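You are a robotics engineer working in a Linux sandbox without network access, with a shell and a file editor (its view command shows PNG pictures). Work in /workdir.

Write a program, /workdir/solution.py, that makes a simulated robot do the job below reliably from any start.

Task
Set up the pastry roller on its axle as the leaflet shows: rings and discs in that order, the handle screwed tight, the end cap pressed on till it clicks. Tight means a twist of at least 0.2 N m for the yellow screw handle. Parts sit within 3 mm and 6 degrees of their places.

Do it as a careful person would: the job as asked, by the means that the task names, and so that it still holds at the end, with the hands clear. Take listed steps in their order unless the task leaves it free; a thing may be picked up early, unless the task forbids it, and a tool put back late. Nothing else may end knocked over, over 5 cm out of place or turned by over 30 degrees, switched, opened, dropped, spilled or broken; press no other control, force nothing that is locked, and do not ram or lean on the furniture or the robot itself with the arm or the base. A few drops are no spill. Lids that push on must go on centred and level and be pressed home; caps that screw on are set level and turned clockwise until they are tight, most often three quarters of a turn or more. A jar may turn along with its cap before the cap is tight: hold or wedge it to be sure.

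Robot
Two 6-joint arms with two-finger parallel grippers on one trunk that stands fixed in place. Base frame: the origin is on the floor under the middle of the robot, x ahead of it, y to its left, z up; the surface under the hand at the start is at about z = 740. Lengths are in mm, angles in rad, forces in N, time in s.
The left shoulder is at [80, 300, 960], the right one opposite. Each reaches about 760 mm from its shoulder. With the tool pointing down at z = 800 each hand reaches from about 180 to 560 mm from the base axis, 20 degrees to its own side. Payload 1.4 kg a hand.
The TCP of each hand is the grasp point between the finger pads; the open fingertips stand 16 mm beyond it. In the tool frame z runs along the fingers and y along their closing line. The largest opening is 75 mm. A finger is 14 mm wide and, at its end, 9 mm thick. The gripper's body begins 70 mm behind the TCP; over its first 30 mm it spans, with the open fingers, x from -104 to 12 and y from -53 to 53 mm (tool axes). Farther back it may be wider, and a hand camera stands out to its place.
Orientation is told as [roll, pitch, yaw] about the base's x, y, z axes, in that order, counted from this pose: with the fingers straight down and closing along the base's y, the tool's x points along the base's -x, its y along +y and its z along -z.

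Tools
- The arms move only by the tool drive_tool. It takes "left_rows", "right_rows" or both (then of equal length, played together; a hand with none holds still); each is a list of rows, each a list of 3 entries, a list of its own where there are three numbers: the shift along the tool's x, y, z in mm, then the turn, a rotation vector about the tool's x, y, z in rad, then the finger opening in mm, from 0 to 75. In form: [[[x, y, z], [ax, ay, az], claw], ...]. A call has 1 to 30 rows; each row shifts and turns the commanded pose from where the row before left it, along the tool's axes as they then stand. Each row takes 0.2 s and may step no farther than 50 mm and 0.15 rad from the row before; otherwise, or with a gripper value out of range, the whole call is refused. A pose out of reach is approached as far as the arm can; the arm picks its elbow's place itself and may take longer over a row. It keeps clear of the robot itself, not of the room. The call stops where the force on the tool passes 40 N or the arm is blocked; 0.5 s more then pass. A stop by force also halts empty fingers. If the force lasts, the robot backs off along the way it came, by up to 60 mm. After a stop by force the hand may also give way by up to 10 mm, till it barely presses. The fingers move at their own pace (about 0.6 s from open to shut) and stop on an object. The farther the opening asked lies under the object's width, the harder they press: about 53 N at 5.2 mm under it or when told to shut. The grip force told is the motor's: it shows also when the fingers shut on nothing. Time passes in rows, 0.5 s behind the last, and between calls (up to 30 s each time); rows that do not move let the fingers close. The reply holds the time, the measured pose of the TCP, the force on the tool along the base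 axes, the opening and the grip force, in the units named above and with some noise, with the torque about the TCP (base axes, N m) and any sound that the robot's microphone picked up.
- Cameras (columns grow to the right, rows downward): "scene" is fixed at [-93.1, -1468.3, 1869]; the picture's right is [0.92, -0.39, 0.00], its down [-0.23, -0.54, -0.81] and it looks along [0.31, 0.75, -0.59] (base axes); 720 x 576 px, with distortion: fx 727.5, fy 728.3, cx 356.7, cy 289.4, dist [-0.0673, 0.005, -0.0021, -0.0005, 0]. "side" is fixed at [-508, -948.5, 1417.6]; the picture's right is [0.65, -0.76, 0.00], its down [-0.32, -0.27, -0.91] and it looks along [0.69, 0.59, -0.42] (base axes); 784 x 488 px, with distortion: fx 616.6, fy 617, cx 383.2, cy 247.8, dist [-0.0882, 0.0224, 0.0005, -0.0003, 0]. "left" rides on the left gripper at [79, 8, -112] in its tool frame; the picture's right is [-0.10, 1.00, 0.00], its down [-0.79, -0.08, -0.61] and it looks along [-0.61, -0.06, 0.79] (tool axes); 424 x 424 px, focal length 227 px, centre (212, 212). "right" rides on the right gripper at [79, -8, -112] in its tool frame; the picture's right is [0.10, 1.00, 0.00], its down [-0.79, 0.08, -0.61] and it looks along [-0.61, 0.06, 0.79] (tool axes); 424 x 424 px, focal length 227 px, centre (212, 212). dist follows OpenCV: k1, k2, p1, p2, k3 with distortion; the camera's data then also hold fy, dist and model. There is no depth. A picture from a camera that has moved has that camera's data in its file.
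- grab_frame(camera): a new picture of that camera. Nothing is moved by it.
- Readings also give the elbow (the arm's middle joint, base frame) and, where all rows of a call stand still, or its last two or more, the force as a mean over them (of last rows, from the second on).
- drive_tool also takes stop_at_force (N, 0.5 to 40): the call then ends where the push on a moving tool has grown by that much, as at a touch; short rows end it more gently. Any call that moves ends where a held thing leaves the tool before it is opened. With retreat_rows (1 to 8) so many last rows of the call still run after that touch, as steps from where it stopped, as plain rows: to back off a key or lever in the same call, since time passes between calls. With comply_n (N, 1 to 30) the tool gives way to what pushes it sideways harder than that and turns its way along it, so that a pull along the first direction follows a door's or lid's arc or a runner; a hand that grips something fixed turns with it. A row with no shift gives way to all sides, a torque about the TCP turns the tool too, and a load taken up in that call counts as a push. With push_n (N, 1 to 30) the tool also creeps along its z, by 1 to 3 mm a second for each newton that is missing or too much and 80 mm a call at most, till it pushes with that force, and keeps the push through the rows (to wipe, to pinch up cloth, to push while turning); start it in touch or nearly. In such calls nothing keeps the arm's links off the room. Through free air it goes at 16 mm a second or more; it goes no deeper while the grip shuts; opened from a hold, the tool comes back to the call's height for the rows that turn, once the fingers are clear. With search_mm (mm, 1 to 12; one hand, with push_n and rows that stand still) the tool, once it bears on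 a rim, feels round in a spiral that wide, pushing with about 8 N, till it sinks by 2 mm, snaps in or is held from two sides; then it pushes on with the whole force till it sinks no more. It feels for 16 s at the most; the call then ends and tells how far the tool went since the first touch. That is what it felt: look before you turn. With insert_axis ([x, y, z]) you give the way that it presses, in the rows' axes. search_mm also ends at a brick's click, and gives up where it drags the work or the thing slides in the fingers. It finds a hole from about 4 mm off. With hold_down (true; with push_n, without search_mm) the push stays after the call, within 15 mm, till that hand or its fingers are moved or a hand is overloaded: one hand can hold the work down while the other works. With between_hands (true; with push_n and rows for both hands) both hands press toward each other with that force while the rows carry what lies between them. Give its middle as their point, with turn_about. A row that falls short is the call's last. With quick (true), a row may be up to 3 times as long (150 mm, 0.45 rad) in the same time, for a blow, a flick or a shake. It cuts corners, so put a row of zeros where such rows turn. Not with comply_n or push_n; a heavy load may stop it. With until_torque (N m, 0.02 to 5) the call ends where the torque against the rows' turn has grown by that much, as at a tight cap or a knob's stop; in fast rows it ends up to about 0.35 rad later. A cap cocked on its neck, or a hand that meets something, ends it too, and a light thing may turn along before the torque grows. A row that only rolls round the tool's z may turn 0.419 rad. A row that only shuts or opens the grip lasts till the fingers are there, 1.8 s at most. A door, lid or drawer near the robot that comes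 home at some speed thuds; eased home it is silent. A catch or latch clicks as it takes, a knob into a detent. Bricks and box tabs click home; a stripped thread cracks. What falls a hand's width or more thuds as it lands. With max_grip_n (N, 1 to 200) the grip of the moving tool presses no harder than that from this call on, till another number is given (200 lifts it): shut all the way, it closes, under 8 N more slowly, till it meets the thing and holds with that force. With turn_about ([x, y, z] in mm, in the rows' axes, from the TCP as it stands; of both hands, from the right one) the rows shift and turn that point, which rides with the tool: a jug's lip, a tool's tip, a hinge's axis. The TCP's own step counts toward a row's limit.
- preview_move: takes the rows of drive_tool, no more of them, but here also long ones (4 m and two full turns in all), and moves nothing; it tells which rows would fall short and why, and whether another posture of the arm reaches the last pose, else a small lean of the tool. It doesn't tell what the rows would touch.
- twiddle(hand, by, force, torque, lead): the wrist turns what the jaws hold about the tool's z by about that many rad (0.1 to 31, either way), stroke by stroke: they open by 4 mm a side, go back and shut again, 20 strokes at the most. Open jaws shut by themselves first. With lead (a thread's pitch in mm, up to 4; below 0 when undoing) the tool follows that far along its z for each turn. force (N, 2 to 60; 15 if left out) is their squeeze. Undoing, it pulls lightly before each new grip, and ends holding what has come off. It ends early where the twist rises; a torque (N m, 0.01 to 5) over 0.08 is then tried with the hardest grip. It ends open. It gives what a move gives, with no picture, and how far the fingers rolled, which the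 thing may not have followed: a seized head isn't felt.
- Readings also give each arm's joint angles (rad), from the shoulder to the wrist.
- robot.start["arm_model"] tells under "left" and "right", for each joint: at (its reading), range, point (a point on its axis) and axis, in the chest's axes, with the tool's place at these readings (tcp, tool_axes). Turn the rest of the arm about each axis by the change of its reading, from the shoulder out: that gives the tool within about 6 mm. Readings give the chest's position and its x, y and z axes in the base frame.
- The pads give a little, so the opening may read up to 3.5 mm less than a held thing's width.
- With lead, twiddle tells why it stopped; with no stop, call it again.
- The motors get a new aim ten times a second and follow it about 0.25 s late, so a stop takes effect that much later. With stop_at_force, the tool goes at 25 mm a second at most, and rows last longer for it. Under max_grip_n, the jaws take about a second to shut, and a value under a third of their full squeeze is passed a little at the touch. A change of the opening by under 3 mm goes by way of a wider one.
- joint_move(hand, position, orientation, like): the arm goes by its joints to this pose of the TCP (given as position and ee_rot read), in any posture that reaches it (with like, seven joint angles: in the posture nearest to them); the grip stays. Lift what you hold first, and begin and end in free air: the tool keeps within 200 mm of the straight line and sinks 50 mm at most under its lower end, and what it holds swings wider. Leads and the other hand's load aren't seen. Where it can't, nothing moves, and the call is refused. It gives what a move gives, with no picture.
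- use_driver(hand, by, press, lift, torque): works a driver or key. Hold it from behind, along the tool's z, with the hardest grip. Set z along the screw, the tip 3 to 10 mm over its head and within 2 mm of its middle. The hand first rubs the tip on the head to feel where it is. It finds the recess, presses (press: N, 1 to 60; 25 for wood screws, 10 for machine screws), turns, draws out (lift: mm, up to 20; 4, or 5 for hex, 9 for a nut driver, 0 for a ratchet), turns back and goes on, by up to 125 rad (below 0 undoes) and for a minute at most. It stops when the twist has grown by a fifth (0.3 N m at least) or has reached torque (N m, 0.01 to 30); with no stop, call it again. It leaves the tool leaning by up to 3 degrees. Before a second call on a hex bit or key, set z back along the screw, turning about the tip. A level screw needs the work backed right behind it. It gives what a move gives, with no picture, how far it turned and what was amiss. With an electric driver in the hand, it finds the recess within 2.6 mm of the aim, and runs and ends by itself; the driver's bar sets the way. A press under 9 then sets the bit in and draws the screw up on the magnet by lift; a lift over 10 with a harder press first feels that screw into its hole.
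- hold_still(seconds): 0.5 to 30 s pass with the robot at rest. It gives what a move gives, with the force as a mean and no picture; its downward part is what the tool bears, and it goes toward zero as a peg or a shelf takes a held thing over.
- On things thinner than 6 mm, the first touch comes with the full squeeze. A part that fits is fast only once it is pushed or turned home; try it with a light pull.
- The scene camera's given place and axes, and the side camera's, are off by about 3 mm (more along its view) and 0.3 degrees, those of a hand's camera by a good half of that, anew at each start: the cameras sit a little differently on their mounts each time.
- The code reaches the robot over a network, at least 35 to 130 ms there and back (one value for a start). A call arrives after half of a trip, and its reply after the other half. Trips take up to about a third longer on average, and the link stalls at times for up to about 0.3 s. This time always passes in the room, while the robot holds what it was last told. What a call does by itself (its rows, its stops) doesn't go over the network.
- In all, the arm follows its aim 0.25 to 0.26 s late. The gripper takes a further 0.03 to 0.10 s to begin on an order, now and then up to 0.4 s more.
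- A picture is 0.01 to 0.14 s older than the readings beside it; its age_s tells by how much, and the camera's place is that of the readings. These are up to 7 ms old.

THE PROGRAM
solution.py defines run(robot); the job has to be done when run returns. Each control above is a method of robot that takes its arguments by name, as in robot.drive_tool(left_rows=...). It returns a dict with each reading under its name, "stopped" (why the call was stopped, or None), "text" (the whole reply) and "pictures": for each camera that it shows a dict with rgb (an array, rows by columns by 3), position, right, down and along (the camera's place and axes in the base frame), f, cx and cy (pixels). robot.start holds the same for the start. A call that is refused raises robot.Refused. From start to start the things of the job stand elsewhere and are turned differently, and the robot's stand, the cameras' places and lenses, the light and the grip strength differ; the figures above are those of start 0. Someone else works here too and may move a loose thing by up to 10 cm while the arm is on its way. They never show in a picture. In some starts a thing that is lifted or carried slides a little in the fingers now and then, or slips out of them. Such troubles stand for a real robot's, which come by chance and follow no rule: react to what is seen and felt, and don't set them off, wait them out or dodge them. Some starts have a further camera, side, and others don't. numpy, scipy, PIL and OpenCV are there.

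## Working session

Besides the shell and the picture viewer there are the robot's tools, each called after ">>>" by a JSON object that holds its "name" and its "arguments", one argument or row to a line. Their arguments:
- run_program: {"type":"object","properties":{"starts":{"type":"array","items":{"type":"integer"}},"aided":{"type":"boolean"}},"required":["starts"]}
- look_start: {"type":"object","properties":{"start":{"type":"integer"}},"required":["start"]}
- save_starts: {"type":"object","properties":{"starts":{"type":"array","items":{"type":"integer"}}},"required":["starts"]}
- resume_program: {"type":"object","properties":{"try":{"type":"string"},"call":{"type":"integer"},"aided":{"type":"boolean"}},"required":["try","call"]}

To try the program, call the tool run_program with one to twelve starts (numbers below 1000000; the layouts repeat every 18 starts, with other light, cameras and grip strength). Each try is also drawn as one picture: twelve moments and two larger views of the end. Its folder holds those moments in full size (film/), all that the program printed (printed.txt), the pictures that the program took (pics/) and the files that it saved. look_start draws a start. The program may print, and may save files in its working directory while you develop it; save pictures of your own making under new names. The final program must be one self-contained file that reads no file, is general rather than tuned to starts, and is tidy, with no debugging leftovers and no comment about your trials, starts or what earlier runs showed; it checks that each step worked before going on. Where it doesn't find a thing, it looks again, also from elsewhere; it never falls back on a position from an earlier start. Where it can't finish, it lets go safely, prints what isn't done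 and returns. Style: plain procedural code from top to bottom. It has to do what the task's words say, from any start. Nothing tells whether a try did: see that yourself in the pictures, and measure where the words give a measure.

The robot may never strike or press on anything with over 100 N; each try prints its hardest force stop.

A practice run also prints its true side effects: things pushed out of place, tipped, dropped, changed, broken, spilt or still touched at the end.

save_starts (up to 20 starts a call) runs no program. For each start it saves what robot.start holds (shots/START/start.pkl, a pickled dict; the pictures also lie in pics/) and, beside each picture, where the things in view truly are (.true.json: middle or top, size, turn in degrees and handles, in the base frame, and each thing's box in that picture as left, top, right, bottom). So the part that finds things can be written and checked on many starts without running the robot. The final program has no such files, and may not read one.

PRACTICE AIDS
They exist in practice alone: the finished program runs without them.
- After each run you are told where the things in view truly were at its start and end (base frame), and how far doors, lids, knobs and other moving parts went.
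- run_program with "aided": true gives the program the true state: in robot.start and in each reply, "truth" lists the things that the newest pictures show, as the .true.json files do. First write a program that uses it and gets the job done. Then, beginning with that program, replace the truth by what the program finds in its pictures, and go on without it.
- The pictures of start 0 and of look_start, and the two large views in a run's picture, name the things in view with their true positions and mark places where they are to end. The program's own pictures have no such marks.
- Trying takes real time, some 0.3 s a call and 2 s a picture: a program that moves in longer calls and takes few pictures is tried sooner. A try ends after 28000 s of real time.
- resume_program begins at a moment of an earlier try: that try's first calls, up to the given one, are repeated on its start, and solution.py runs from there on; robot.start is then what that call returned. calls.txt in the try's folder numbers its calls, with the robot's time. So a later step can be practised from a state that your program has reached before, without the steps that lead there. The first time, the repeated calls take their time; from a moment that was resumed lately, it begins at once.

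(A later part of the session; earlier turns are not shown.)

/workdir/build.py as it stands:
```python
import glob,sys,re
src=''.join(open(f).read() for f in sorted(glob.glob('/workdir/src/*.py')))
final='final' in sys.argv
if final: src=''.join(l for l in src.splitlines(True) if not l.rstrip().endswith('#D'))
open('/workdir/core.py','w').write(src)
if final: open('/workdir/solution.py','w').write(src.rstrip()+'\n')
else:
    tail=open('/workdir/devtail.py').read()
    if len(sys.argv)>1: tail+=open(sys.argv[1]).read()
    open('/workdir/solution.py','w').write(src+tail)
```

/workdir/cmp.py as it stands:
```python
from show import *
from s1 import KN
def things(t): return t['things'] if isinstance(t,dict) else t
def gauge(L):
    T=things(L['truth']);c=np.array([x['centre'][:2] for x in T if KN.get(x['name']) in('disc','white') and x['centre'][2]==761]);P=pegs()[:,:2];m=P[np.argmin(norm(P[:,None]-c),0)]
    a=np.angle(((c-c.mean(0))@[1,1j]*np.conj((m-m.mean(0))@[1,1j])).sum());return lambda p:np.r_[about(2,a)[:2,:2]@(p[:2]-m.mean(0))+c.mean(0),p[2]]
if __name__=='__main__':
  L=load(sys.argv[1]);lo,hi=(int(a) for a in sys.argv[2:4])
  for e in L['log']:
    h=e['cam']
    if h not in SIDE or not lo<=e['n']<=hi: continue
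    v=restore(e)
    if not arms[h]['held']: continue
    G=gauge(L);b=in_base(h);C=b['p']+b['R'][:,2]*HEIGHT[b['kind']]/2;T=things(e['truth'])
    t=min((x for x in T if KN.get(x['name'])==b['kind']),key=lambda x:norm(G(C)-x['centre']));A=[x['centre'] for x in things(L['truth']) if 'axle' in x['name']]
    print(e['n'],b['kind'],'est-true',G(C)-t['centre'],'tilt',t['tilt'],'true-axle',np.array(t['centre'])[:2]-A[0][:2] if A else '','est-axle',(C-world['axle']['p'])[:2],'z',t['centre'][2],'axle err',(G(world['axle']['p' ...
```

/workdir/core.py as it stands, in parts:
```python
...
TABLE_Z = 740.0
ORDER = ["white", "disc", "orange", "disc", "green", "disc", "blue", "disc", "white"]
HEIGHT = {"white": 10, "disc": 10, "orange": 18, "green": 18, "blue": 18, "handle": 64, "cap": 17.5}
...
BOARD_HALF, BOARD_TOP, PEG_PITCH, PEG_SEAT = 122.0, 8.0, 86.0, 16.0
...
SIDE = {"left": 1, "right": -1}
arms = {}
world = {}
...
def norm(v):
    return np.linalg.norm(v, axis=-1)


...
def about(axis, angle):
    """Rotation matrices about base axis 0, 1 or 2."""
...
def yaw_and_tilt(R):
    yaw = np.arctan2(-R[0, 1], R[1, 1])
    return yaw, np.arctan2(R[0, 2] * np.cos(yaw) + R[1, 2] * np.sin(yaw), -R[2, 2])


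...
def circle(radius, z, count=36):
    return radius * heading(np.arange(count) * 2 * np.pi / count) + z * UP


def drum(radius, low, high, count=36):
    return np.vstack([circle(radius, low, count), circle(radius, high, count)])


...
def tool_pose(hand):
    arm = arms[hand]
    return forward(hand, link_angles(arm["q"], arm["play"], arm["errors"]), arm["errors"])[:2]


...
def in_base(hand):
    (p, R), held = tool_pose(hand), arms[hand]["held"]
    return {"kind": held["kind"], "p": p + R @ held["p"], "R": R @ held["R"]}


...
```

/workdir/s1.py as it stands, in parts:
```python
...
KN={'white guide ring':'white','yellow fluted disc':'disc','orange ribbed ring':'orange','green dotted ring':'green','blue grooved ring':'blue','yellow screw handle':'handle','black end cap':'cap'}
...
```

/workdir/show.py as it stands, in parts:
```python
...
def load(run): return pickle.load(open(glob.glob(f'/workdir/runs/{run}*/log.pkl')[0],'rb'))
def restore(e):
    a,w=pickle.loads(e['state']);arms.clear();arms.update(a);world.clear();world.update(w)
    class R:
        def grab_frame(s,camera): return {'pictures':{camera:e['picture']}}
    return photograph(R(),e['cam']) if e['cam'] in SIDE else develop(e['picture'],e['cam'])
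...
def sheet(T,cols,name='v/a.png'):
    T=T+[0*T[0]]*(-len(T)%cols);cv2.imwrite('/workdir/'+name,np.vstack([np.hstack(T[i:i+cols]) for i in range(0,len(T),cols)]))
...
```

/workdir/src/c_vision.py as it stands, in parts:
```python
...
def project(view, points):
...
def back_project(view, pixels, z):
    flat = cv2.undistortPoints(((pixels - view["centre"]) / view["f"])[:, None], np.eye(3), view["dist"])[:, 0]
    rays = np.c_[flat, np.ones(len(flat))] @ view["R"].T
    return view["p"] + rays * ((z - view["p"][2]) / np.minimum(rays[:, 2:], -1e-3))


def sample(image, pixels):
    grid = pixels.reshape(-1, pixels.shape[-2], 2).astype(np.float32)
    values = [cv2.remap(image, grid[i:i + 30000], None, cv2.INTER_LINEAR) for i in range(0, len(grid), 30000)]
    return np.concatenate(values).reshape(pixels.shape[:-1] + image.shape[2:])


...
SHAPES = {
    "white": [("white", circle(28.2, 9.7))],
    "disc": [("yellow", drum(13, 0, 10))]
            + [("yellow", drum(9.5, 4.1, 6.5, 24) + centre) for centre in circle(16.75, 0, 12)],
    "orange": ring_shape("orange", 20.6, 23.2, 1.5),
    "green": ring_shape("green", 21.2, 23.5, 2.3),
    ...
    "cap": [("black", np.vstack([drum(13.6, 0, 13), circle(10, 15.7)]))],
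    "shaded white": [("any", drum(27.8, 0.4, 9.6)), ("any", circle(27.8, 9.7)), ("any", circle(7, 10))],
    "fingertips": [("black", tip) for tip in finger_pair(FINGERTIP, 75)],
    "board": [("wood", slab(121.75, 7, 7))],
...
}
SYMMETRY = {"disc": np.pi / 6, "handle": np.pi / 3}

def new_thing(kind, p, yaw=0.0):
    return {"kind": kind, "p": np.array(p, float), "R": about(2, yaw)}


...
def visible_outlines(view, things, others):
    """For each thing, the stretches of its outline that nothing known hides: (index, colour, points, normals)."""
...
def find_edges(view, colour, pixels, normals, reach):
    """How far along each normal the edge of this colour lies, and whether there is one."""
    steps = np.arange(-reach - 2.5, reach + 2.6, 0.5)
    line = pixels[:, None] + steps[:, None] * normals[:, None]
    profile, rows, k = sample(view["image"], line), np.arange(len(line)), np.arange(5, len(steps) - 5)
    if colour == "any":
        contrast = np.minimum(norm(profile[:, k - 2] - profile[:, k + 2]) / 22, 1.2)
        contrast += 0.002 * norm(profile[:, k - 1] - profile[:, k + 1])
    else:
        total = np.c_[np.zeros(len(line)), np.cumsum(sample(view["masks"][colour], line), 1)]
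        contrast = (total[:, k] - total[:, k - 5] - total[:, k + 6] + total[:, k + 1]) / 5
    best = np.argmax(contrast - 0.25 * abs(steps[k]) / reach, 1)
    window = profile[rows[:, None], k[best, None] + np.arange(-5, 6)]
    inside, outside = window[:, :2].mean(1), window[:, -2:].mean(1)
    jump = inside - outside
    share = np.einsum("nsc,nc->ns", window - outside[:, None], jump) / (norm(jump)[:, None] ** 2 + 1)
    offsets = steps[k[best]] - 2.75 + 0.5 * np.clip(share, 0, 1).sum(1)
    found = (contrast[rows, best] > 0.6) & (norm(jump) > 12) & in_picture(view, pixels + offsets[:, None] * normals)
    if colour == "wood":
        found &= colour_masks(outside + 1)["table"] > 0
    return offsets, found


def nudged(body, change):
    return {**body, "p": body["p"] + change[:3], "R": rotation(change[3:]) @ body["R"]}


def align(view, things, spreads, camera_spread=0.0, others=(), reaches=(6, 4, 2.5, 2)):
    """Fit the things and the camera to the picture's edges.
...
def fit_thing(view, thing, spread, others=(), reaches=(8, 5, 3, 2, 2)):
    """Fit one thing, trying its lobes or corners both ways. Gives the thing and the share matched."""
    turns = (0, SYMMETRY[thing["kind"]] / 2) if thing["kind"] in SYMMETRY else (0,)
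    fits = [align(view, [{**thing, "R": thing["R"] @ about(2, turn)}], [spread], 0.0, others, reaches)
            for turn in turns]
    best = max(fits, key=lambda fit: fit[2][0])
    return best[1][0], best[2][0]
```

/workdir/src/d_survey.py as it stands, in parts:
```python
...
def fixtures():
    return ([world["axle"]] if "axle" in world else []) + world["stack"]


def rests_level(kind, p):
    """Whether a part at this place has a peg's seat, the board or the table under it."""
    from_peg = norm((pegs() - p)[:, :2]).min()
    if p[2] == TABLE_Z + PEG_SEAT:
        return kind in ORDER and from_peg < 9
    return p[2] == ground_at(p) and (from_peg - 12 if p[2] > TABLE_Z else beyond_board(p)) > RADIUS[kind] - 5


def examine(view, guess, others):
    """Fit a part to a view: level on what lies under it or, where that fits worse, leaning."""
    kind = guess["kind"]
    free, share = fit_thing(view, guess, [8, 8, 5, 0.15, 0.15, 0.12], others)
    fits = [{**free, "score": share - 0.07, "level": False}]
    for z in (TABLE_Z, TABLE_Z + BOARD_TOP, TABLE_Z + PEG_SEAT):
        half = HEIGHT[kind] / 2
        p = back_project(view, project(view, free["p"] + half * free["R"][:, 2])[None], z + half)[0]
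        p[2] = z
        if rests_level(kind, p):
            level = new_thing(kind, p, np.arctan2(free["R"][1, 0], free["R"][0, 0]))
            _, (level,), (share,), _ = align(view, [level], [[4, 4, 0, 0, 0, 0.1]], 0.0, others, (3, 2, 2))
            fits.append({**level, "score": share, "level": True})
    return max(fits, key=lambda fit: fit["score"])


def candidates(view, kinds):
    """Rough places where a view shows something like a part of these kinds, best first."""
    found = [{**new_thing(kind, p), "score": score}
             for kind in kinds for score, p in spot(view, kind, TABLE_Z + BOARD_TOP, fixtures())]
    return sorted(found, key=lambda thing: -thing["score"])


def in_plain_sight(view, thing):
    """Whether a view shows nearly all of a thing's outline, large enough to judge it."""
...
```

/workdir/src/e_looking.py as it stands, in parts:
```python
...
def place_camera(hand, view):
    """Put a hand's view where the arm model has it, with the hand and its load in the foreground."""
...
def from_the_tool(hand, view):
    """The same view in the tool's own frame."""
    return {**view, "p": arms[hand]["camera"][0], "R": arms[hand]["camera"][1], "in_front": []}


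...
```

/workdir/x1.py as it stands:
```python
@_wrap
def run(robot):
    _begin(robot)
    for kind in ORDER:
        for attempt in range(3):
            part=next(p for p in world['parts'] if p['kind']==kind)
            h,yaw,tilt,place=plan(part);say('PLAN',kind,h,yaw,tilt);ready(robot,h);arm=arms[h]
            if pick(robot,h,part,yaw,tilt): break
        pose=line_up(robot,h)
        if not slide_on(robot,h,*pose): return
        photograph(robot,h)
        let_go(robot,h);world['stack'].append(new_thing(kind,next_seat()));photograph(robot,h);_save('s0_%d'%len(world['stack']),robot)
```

View /workdir/v/a.png

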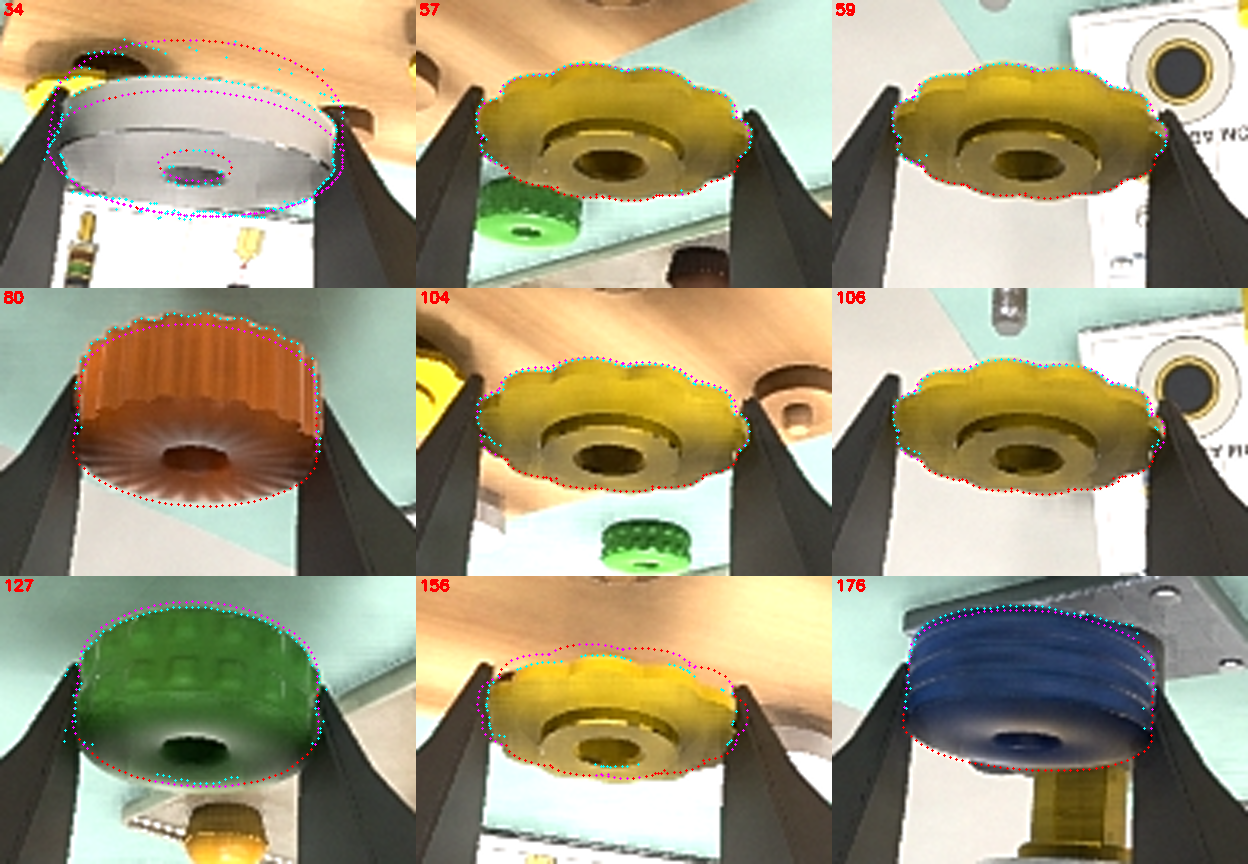

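```bash
cd /workdir; python3 - <<'E'
import re
p='src/c_vision.py';s=open(p).read()
old=s[s.index('    if colour == "any":\n        contrast = np.minimum'):s.index('    best = np.argmax(contrast - 0.25')]
new='''    contrast = np.minimum(norm(profile[:, k - 2] - profile[:, k + 2]) / 22, 1.2)
    contrast += 0.002 * norm(profile[:, k - 1] - profile[:, k + 1])
    if colour != "any":
        total = np.c_[np.zeros(len(line)), np.cumsum(sample(view["masks"][colour], line), 1)]
        coloured = (total[:, k] - total[:, k - 5] - total[:, k + 6] + total[:, k + 1]) / 5
        contrast = 0.6 * (contrast + coloured) if view.get("close up") else coloured
'''
s=s.replace(old,new)
s=s.replace('''    "shaded white": [("any", drum(27.8, 0.4, 9.6)), ("any", circle(27.8, 9.7)), ("any", circle(7, 10))],
''','')
s=s.replace('''SYMMETRY = {''','''SHAPES.update({"held " + kind: SHAPES[kind] + [("any", circle(6.8, HEIGHT[kind]))] for kind in ORDER})
SHAPES.update({"held white": [("any", drum(27.8, 0.4, 9.6)), ("any", circle(27.8, 9.7)), ("any", circle(6.8, 10))],
               "held handle": SHAPES["handle"], "held cap": SHAPES["cap"]})
SYMMETRY = {''')
open(p,'w').write(s)
p='src/e_looking.py';s=open(p).read()
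s=s.replace('''"R": arms[hand]["camera"][1], "in_front": []}''','''"R": arms[hand]["camera"][1], "in_front": [], "close up": True}''')
open(p,'w').write(s)
E
python3 build.py x1.py
cat > t16.py <<'E'
from show import *
from cmp import gauge,things
from s1 import KN
def fit_held(view,held):
    model={**held,'kind':'held '+held['kind']}
    out=[]
    _,(a,),(s0,),_=align(view,[model],[[0.7,0.5,0.7,0.01,0.01,0.05]],0.0,(),(2,2))
    out.append((s0,a))
    for turn in ((0,np.pi/12) if held['kind']=='disc' else (0,)):
      for dx,dz,t in ((0,0,0),(-4,2,0),(4,-2,0),(2,4,0),(-2,-4,0),(0,0,.2),(0,0,-.2)):
        m=nudged({**model,'R':model['R']@about(2,turn)},np.array([dx,0,dz,0,t,0]))
        _,(a,),(s,),_=align(view,[m],[[3,0.7,3,0.02,0.12,0.1]],0.0,(),(5,3,2,2));out.append((s,a))
    return out
if __name__=='__main__':
  L=load(sys.argv[1]);T=[];base=None
  for e in L['log']:
    h=e['cam']
    if h not in SIDE: continue
    v=restore(e)
    if not arms[h]['held']: base=None;continue
    if base is None: base=arms[h]['held']
    vt=from_the_tool(h,v);o=fit_held(vt,base);best=max(o[1:],key=lambda x:x[0])
    G=gauge(L);line='%d %s'%(e['n'],base['kind'])
    for s,a in ((0,base),o[0],best):
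        arms[h]['held']={**a,'kind':base['kind']};b=in_base(h);C=b['p']+b['R'][:,2]*HEIGHT[b['kind']]/2
        t=min((x for x in things(e['truth']) if KN.get(x['name'])==b['kind']),key=lambda x:norm(G(C)-x['centre']))
        y=yaw_and_tilt(tool_pose(h)[1])[0]
        line+=' | %.2f %s tilt %4.1f'%(s,np.round((G(C)-t['centre'])@about(2,y),1),np.degrees(np.arccos(b['R'][2,2])))
    print(line,'true',t['tilt'])
    x0,y0,x1,y1=150,150,280,240;sc=2.4
    im=cv2.resize(np.uint8(np.clip(e['picture']['rgb'][y0:y1,x0:x1,::-1]*1.5,0,255)),None,fx=sc,fy=sc,interpolation=cv2.INTER_CUBIC)
    for i,c,P,n in visible_outlines(vt,[best[1]],[]):
        px=project(vt,P);off,f=find_edges(vt,c,px,n,2)
        for u,o_,ff in zip(px,off,f):
            a=(u-[x0,y0]+.5)*sc;cv2.circle(im,(int(a[0]),int(a[1])),1,(255,0,255) if ff and abs(o_)<1 else (0,0,255),-1)
    cv2.putText(im,str(e['n']),(3,14),0,.5,(0,0,255),2);T.append(im)
  sheet(T[::2],4)
E
python3 t16.py 007 | sed 's/  */ /g'
```

```text
34 white | 0.00 [-4.8 -0.4 0.5] tilt 8.1 | 0.35 [-3.5 -1. 0.1] tilt 8.3 | 0.69 [2.9 0.2 0.4] tilt 1.1 true 1
36 white | 0.00 [-4.9 -0.4 0.7] tilt 5.1 | 0.39 [-4.2 -0.4 -0.8] tilt 5.4 | 0.84 [ 1.6 0.2 -0.7] tilt 13.4 true 13
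38 white | 0.00 [-5.1 -0.9 0.9] tilt 2.1 | 0.39 [-4.4 -1.5 -0.3] tilt 2.8 | 0.79 [ 2.5 -0.3 -0.8] tilt 10.1 true 10
45 white | 0.00 [-6.5 -0. -1.1] tilt 1.4 | 0.39 [-6.3 -0.7 -2.7] tilt 3.0 | 0.74 [ 0.7 0.6 -2. ] tilt 7.7 true 8
57 disc | 0.00 [ 0. -0.2 0.7] tilt 0.2 | 0.97 [-0.1 -0.3 0.6] tilt 0.3 | 0.97 [-0.2 -0.3 0.7] tilt 0.4 true 0
59 disc | 0.00 [ 0.2 -1.2 -0.5] tilt 1.8 | 0.93 [ 0.3 -1.2 -0.6] tilt 1.7 | 0.96 [ 1. -1.1 -0.9] tilt 1.9 true 2
61 disc | 0.00 [-0.4 -0.7 -0.1] tilt 0.7 | 0.93 [-0.3 -0.6 -0.3] tilt 0.7 | 0.96 [ 0.5 -0.6 -0.6] tilt 0.8 true 1
67 disc | 0.00 [ 0.6 -0.4 1.5] tilt 0.2 | 0.76 [ 0.6 -0.4 1.3] tilt 0.4 | 0.78 [ 1.1 -0.3 1.1] tilt 0.3 true 0
80 orange | 0.00 [2.4 0.3 0.8] tilt 1.0 | 0.81 [1. 0.3 0.1] tilt 1.2 | 0.85 [-0.3 0.2 0.7] tilt 1.5 true 1
82 orange | 0.00 [2.2 0.1 0.3] tilt 3.2 | 0.86 [ 0.6 0.4 -0.5] tilt 3.6 | 0.86 [-1. 0.3 0.3] tilt 3.3 true 3
84 orange | 0.00 [ 1.8 -0.1 0.4] tilt 3.4 | 0.82 [ 0.2 0.2 -0.4] tilt 3.8 | 0.88 [-1.3 -0. 0.3] tilt 3.8 true 3
91 orange | 0.00 [0.9 0.2 1.5] tilt 3.7 | 0.74 [-0.2 0.3 1. ] tilt 3.5 | 0.76 [-0.8 0.1 1.2] tilt 2.7 true 1
104 disc | 0.00 [-0.9 -0.3 0.1] tilt 0.1 | 0.97 [-0.6 -0.3 0.4] tilt 0.2 | 0.98 [-0.3 -0.2 0.3] tilt 0.2 true 0
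106 disc | 0.00 [0. 0.1 0.1] tilt 0.6 | 0.98 [0.5 0.1 0.3] tilt 0.4 | 0.99 [1. 0.2 0.1] tilt 0.4 true 0
108 disc | 0.00 [-1.1 0.1 -0.8] tilt 4.4 | 0.96 [-0.7 0.1 -0.6] tilt 4.6 | 0.97 [-0.4 0.1 -0.7] tilt 4.7 true 5
114 disc | 0.00 [-1. -0.1 -0.4] tilt 4.0 | 0.78 [-0.7 -0.1 -0.2] tilt 4.3 | 0.81 [ 0.1 -0.1 -0.5] tilt 4.5 true 4
127 green | 0.00 [ 1.4 -0.3 -0.8] tilt 1.2 | 0.75 [ 1.7 -0.2 0. ] tilt 2.1 | 0.81 [ 0.6 -0.3 0.3] tilt 4.7 true 1
129 green | 0.00 [ 0.2 -0.5 -2.2] tilt 4.3 | 0.77 [ 0.1 -0.5 -1.2] tilt 3.7 | 0.84 [-1.1 -0.5 -0.6] tilt 3.1 true 4
131 green | 0.00 [ 0.9 -0.1 -2.1] tilt 4.3 | 0.72 [ 0.7 -0.1 -1.1] tilt 3.8 | 0.81 [-0.4 -0.1 -0.6] tilt 3.2 true 4
141 green | 0.00 [ 1.4 -0.4 -0.9] tilt 4.0 | 0.70 [ 1.4 -0.2 0. ] tilt 3.3 | 0.71 [ 0.7 -0.2 0.3] tilt 2.0 true 2
156 disc | 0.00 [-3.8 -0.8 0.1] tilt 0.5 | 0.76 [-2.5 -0.8 1.2] tilt 0.8 | 0.86 [ 0.9 -0.6 -0.4] tilt 0.3 true 0
158 disc | 0.00 [-3.4 -0. -1.6] tilt 5.8 | 0.77 [-1.9 0.2 -0.4] tilt 5.1 | 0.89 [ 1.5 0.3 -1.7] tilt 5.7 true 5
160 disc | 0.00 [-3.2 -0.8 -0.5] tilt 5.0 | 0.74 [-1.8 -0.5 0.7] tilt 4.2 | 0.90 [ 1.3 -0.4 -0.5] tilt 4.7 true 4
165 disc | 0.00 [-3.7 -0.1 0.1] tilt 5.2 | 0.61 [-2.4 0.3 1.2] tilt 4.4 | 0.72 [ 1.7 0.3 -0.4] tilt 5.6 true 4
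176 blue | 0.00 [ 2.7 -0.7 0.7] tilt 0.6 | 0.83 [ 2.2 -0.6 0.3] tilt 1.1 | 0.78 [ 2.2 -0.6 0.3] tilt 1.5 true 0
```

View /workdir/v/a.png

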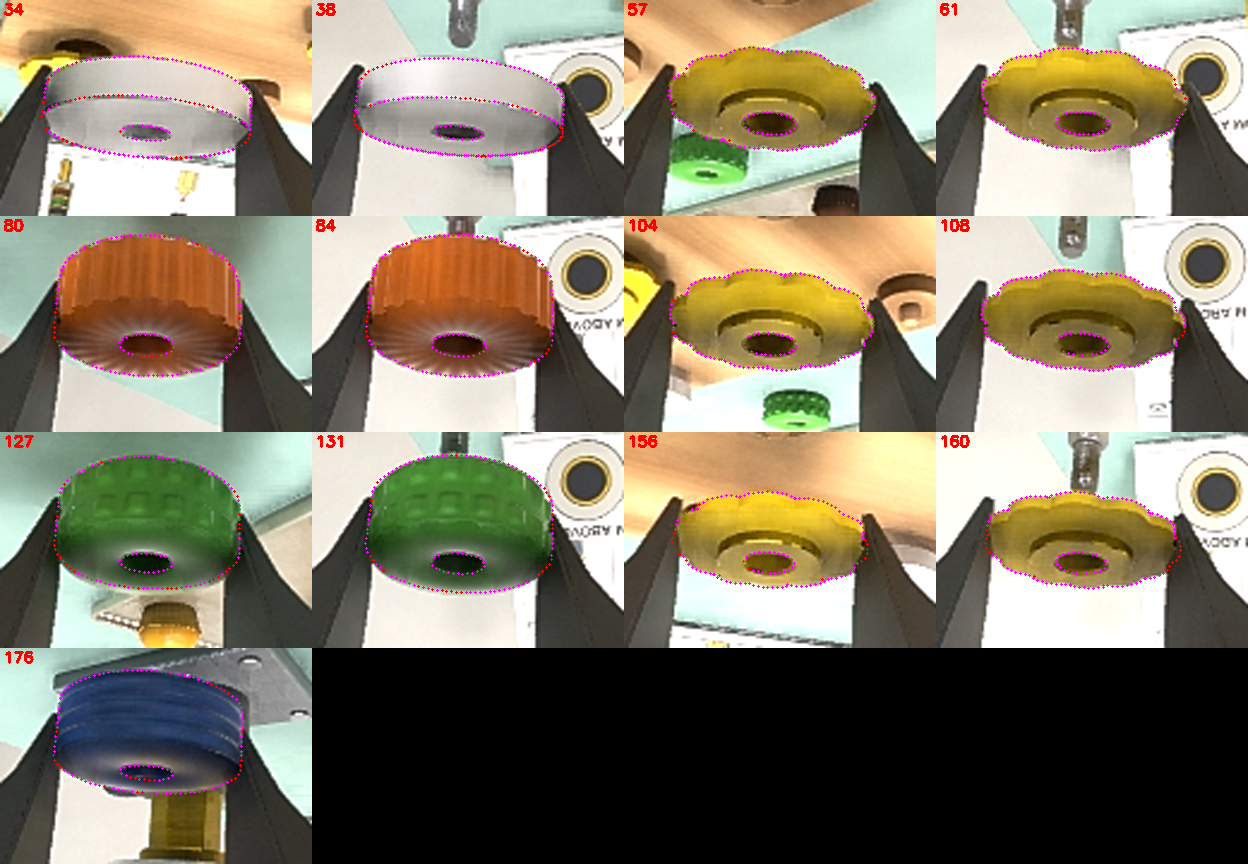

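```bash
cd /workdir; python3 - <<'E'
p='src/c_vision.py';s=open(p).read()
s=s.replace('"held "','"close "').replace('"held white"','"close white"').replace('"held handle"','"close handle"').replace('"held cap"','"close cap"')
s=s.replace('''    return best[1][0], best[2][0]
''','''    return best[1][0], best[2][0]


def fit_closely(view, part, spread, others=(), reaches=(3, 2, 2)):
    """Fit a part that is nearly in place, also by its hole and by edges that gloss or shade has paled."""
    model = {**part, "kind": "close " + part["kind"]}
    _, (fitted,), (share,), _ = align({**view, "close up": True}, [model], [spread], 0.0, others, reaches)
    return {**fitted, "kind": part["kind"], "score": share}
''')
open(p,'w').write(s)
p='src/e_looking.py';s=open(p).read()
s=s.replace(''', "in_front": [], "close up": True}''',''', "in_front": []}''')
open(p,'w').write(s)
p='src/d_survey.py';s=open(p).read()
old=s[s.index('def examine('):s.index('def candidates(')]
new='''def examine(view, guess, others):
    """Fit a part to a view: level on what lies under it or, where that fits clearly worse, leaning."""
    kind, half = guess["kind"], HEIGHT[guess["kind"]] / 2
    rough, coloured = fit_thing(view, guess, [8, 8, 5, 0.15, 0.15, 0.12], others)
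    free = fit_closely(view, rough, [4, 4, 4, 0.1, 0.1, 0.1], others, (4, 3, 2, 2))
    fits = [{**free, "score": free["score"] - 0.12, "level": False}]
    for z in (TABLE_Z, TABLE_Z + BOARD_TOP, TABLE_Z + PEG_SEAT):
        p = back_project(view, project(view, free["p"] + half * free["R"][:, 2])[None], z + half)[0]
        p[2] = z
        if rests_level(kind, p):
            level = new_thing(kind, p, np.arctan2(free["R"][1, 0], free["R"][0, 0]))
            fits.append({**fit_closely(view, level, [4, 4, 0, 0, 0, 0.1], others, (4, 3, 2, 2)), "level": True})
    best = max(fits, key=lambda fit: fit["score"])
    best["dbg"] = np.array([coloured] + [f["score"] for f in fits])  #D
    return {**best, "score": min(best["score"], coloured + 0.25)}


'''
s=s.replace(old,new);open(p,'w').write(s)
E
python3 build.py x1.py
cat > t17.py <<'E'
from show import *
from cmp import gauge,things
from s1 import KN
L=load(sys.argv[1]);hi=int(sys.argv[2]);rows={}
fa,fw=L['state']
for e in L['log']:
    h=e['cam']
    if h not in SIDE or e['n']>hi: continue
    v=restore(e)
    if arms[h]['held']: continue
    arms[h]['errors']=fa[h]['errors'];arms[h]['camera']=fa[h]['camera'];world['axle']=fw['axle'];place_camera(h,v);G=gauge(L)
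    T=[x for x in things(L['truth'])]
    for g in candidates(v,list(HEIGHT)):
        if not in_plain_sight(v,g): continue
        b=examine(v,g,fixtures());C=G(b['p']+b['R'][:,2]*HEIGHT[b['kind']]/2)
        t=min(T,key=lambda x:norm(C-x['centre']));s=v['p']-b['p']
        ok=KN.get(t['name'])==b['kind'] and norm(C-t['centre'])<15
        if not ok and b['score']<0.4: continue
        rows.setdefault(b['kind'] if ok else 'false',[]).append('%d %s d%d el%d %s t%d %s %.2f %s'%(e['n'],'' if ok else b['kind']+'/'+t['name'],norm(s),np.degrees(np.arcsin(s[2]/norm(s))),np.round(C-t['centre'],1),np.degrees(np.arccos(b['R'][2,2])),'L' if b['level'] else '-',b['score'],b['dbg']))
for k,r in rows.items():
    print(k)
    for l in (r if k!='disc' else [l for l in r if ' - ' in l]): print('  ',l)
E
python3 t17.py 007 27 | sed 's/  */ /g'
```

```text
white
 3 d473 el54 [-1.3 0.6 0. ] t0 L 0.90 [0.9 0.8 0.9]
 5 d481 el39 [ 3.7 -0.3 0. ] t0 L 0.96 [0.9 0.7 1. ]
 7 d431 el52 [-1.3 -0.3 0. ] t0 L 0.90 [0.9 0.8 0.9]
 7 d467 el47 [-2.3 -0.8 0. ] t0 L 0.92 [0.8 0.8 0.9]
 9 d487 el37 [2.9 0. 0. ] t0 L 0.95 [1. 0.9 1. ]
 11 d245 el50 [ 0.1 -1.2 0. ] t0 L 0.98 [0.9 0.9 1. ]
 15 d211 el31 [ 1.3 -0.4 0. ] t0 L 0.83 [0.6 0.8 0.9]
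 15 d323 el19 [1. 0.4 0. ] t0 L 0.97 [0.9 0.8 1. ]
 17 d312 el29 [1.5 0.5 0. ] t0 L 0.98 [0.9 0.9 1. ]
 17 d473 el19 [1.7 1.7 0. ] t0 L 0.93 [0.9 0.7 0.9]
 19 d285 el33 [-1.4 -1.1 0. ] t0 L 0.98 [0.9 0.9 1. ]
 21 d269 el78 [ 0.1 -0.4 0. ] t0 L 0.98 [1. 0.9 1. ]
 23 d312 el22 [-0.1 0.5 0. ] t0 L 0.98 [0.8 0.7 1. ]
 23 d355 el20 [ 1.1 -0.8 -5.2] t10 - 0.66 [0.8 0.7]
 23 d339 el20 [-6.5 12.4 0.4] t9 - 0.71 [0.8 0.7]
 25 d329 el29 [ 0.6 -0.9 0. ] t0 L 0.95 [0.9 0.7 1. ]
 27 d171 el33 [ 0.7 -0.1 0. ] t0 L 0.96 [0.9 0.5 1. ]
disc
false
 3 handle/yellow fluted disc d457 el59 [-12.6 2.2 20.1] t21 - 0.46 [0.4 0.5]
 3 handle/yellow fluted disc d496 el52 [ -9.9 -13.4 18.9] t29 - 0.44 [0.4 0.4]
 3 handle/yellow fluted disc d491 el52 [-12.9 -3.7 20.8] t29 - 0.44 [0.4 0.4]
 5 handle/yellow fluted disc d404 el50 [-10.6 -9. 17.6] t31 - 0.40 [0.3 0.4]
 5 handle/yellow fluted disc d408 el49 [-12. -3.6 19.3] t34 - 0.49 [0.4 0.5]
 5 handle/yellow fluted disc d466 el41 [ 3.6 -6.9 24.3] t7 - 0.42 [0.3 0.4]
 7 handle/yellow fluted disc d418 el56 [-16.6 -5.7 19.1] t24 - 0.45 [0.4 0.5]
 7 white/brown cocoa cookie d459 el51 [-23.3 -80.2 -12. ] t0 L 0.43 [0.2 0.4 0.5]
 7 handle/yellow fluted disc d466 el48 [-33.9 8.7 19. ] t0 L 0.49 [0.3 0.3 0.5]
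 9 handle/yellow fluted disc d455 el41 [-35.2 -33.8 19. ] t0 L 0.45 [0.2 0.3 0.4]
 9 cap/blue grooved ring d450 el43 [ 73.6 -37.2 -0.2] t0 L 0.43 [0.5 0.3 0.4]
 13 handle/yellow fluted disc d458 el36 [ 7.1 1.7 26.6] t4 - 0.48 [0.4 0.5]
 13 disc/yellow screw handle d495 el35 [ 2.1 -4.2 -27. ] t0 L 0.44 [0.3 0.4 0.4]
 13 handle/yellow fluted disc d402 el43 [-25.9 -38. 23.9] t16 - 0.54 [0.4 0.5 0.3]
 13 handle/yellow fluted disc d437 el39 [-6. 2.6 18.7] t32 - 0.73 [0.5 0.8]
 13 white/yellow screw handle d525 el33 [ 66.6 -51.6 -27. ] t0 L 0.44 [0.6 0.3 0.4]
 15 white/brown cocoa cookie d512 el14 [ 91.6 21.5 -12. ] t0 L 0.59 [0.5 0.5 0.6]
 15 disc/yellow screw handle d424 el17 [ -2.7 4. -27. ] t0 L 0.46 [0.4 0.3 0.5]
 15 white/white guide ring d506 el14 [180.9 52.3 -16. ] t0 L 0.60 [0.4 0.4 0.6]
 15 disc/yellow screw handle d390 el17 [-31.3 20.8 -16.9] t17 - 0.45 [0.3 0.4 0.4]
 15 handle/yellow screw handle d366 el18 [-62.3 14.1 8.3] t3 - 0.56 [0.6 0.6 0.5]
 17 disc/yellow screw handle d497 el20 [ -1.5 8.5 -27. ] t0 L 0.42 [0.3 0.4 0.4]
 21 cap/blue grooved ring d325 el59 [ 94.1 -19.1 -0.2] t0 L 0.51 [0.5 0.4 0.5]
 23 white/white guide ring d470 el17 [184.5 53.1 -16. ] t0 L 0.46 [0.4 0.5 0.5]
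 23 cap/blue grooved ring d445 el18 [ 73.9 -14.2 -0.2] t0 L 0.43 [0.5 0.3 0.4]
 23 cap/blue grooved ring d383 el18 [36.2 38.9 13.4] t13 - 0.41 [0.4 0.4 0.4]
 23 handle/yellow fluted disc d444 el18 [68.4 13.5 11. ] t0 L 0.50 [0.4 0.4 0.5]
 23 cap/blue grooved ring d445 el18 [ 73.7 -14. -0.2] t0 L 0.43 [0.4 0.4 0.4]
 23 white/white guide ring d452 el16 [137.2 -52.7 -9.5] t17 - 0.69 [0.5 0.7 0.7]
 23 cap/white guide ring d269 el28 [-42.4 30.1 -4.2] t0 L 0.41 [0.2 0.2 0.4]
 23 disc/yellow screw handle d478 el15 [-30.4 45.3 -15.2] t15 - 0.43 [0.2 0.5 0.5]
 25 white/black end cap d448 el23 [-114.3 -10. -1.9] t25 - 0.61 [0.4 0.6 0.1]
 25 cap/blue grooved ring d367 el28 [61. -9.9 -0.2] t0 L 0.43 [0.4 0.4 0.4]
 25 handle/yellow fluted disc d424 el23 [ 18.1 -10.1 18.5] t11 - 0.43 [0.4 0.4]
 27 white/yellow screw handle d406 el15 [ 18.7 -80.4 -22.1] t15 - 0.75 [0.5 0.8 0.6]
 27 white/yellow screw handle d438 el15 [ 47.6 -91.3 -29.6] t11 - 0.72 [0.5 0.8 0.6]
blue
 5 d486 el41 [ 3.9 -0.1 0. ] t0 L 0.98 [1. 0.9 1. ]
 7 d451 el52 [-0.7 -0.1 0. ] t0 L 1.00 [1. 0.9 1. ]
 9 d412 el48 [ 2.9 -0.2 0. ] t0 L 0.95 [1. 0.8 1. ]
 13 d342 el57 [0.5 0.1 0. ] t0 L 0.98 [1. 0.9 1. ]
 17 d236 el46 [ 1.3 -0.3 0. ] t0 L 0.96 [1. 0.8 1. ]
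 21 d326 el59 [ 0.4 -0.2 0. ] t0 L 0.99 [1. 0.9 1. ]
 25 d325 el33 [ 1.2 -1.3 0. ] t0 L 0.97 [1. 0.9 1. ]
 25 d325 el33 [ 1.2 -1.3 0. ] t0 L 1.00 [1. 0.9 1. ]
green
 7 d480 el48 [-2.2 -1.3 0. ] t0 L 1.00 [1. 0.9 1. ]
 15 d363 el20 [-1.5 -1.5 0. ] t0 L 0.47 [0.2 0.3 0.8]
 17 d534 el18 [0.5 1.6 0. ] t0 L 0.78 [0.7 0.5 0.8]
 23 d272 el30 [-0.1 0.5 0. ] t0 L 1.00 [1. 0.9 1. ]
 23 d272 el30 [-0.1 0.4 0. ] t0 L 0.99 [1. 0.9 1. ]
 27 d387 el16 [-0.2 -0. 0. ] t0 L 0.85 [0.9 0.7 0.9]
handle
 13 d495 el35 [-1.4 0.4 0. ] t0 L 0.98 [1. 0.8 1. ]
 17 d499 el20 [1.7 1.1 0. ] t0 L 0.95 [0.8 0.8 1. ]
 17 d490 el20 [-8.4 -0.3 0. ] t0 L 0.77 [0.6 0.6 0.8]
 23 d526 el15 [-4.1 5.1 0. ] t0 L 0.86 [0.7 0.8 0.9]
 23 d534 el14 [ 2.3 -0.6 0. ] t0 L 0.81 [0.6 0.6 0.9]
cap
 13 d358 el54 [ 1.1 1.4 -0.2] t0 L 1.00 [1. 0.9 1. ]
 17 d386 el26 [ 4.1 -0.3 -0.2] t0 L 1.00 [0.9 0.9 1. ]
 21 d403 el43 [ 0.4 1.2 -0.2] t0 L 1.00 [1. 0.9 1. ]
orange
 13 d397 el46 [-0. 1. 0.] t0 L 0.98 [0.9 0.9 1. ]
 17 d400 el25 [ 2.5 -0.2 0. ] t0 L 0.71 [0.5 0.9 1. ]
 21 d359 el51 [-0.3 0.7 0. ] t0 L 1.00 [1. 0.9 1. ]
 25 d490 el21 [ 0.7 -1. 0. ] t0 L 0.95 [1. 0.8 0.9]
 25 d490 el21 [ 0.8 -1. 0. ] t0 L 0.92 [1. 0.8 0.9]
 27 d300 el21 [0.4 0.2 0. ] t0 L 0.99 [1. 0.9 1. ]
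 27 d300 el21 [0.4 0.2 0. ] t0 L 0.67 [0.4 0.5 1. ]
```

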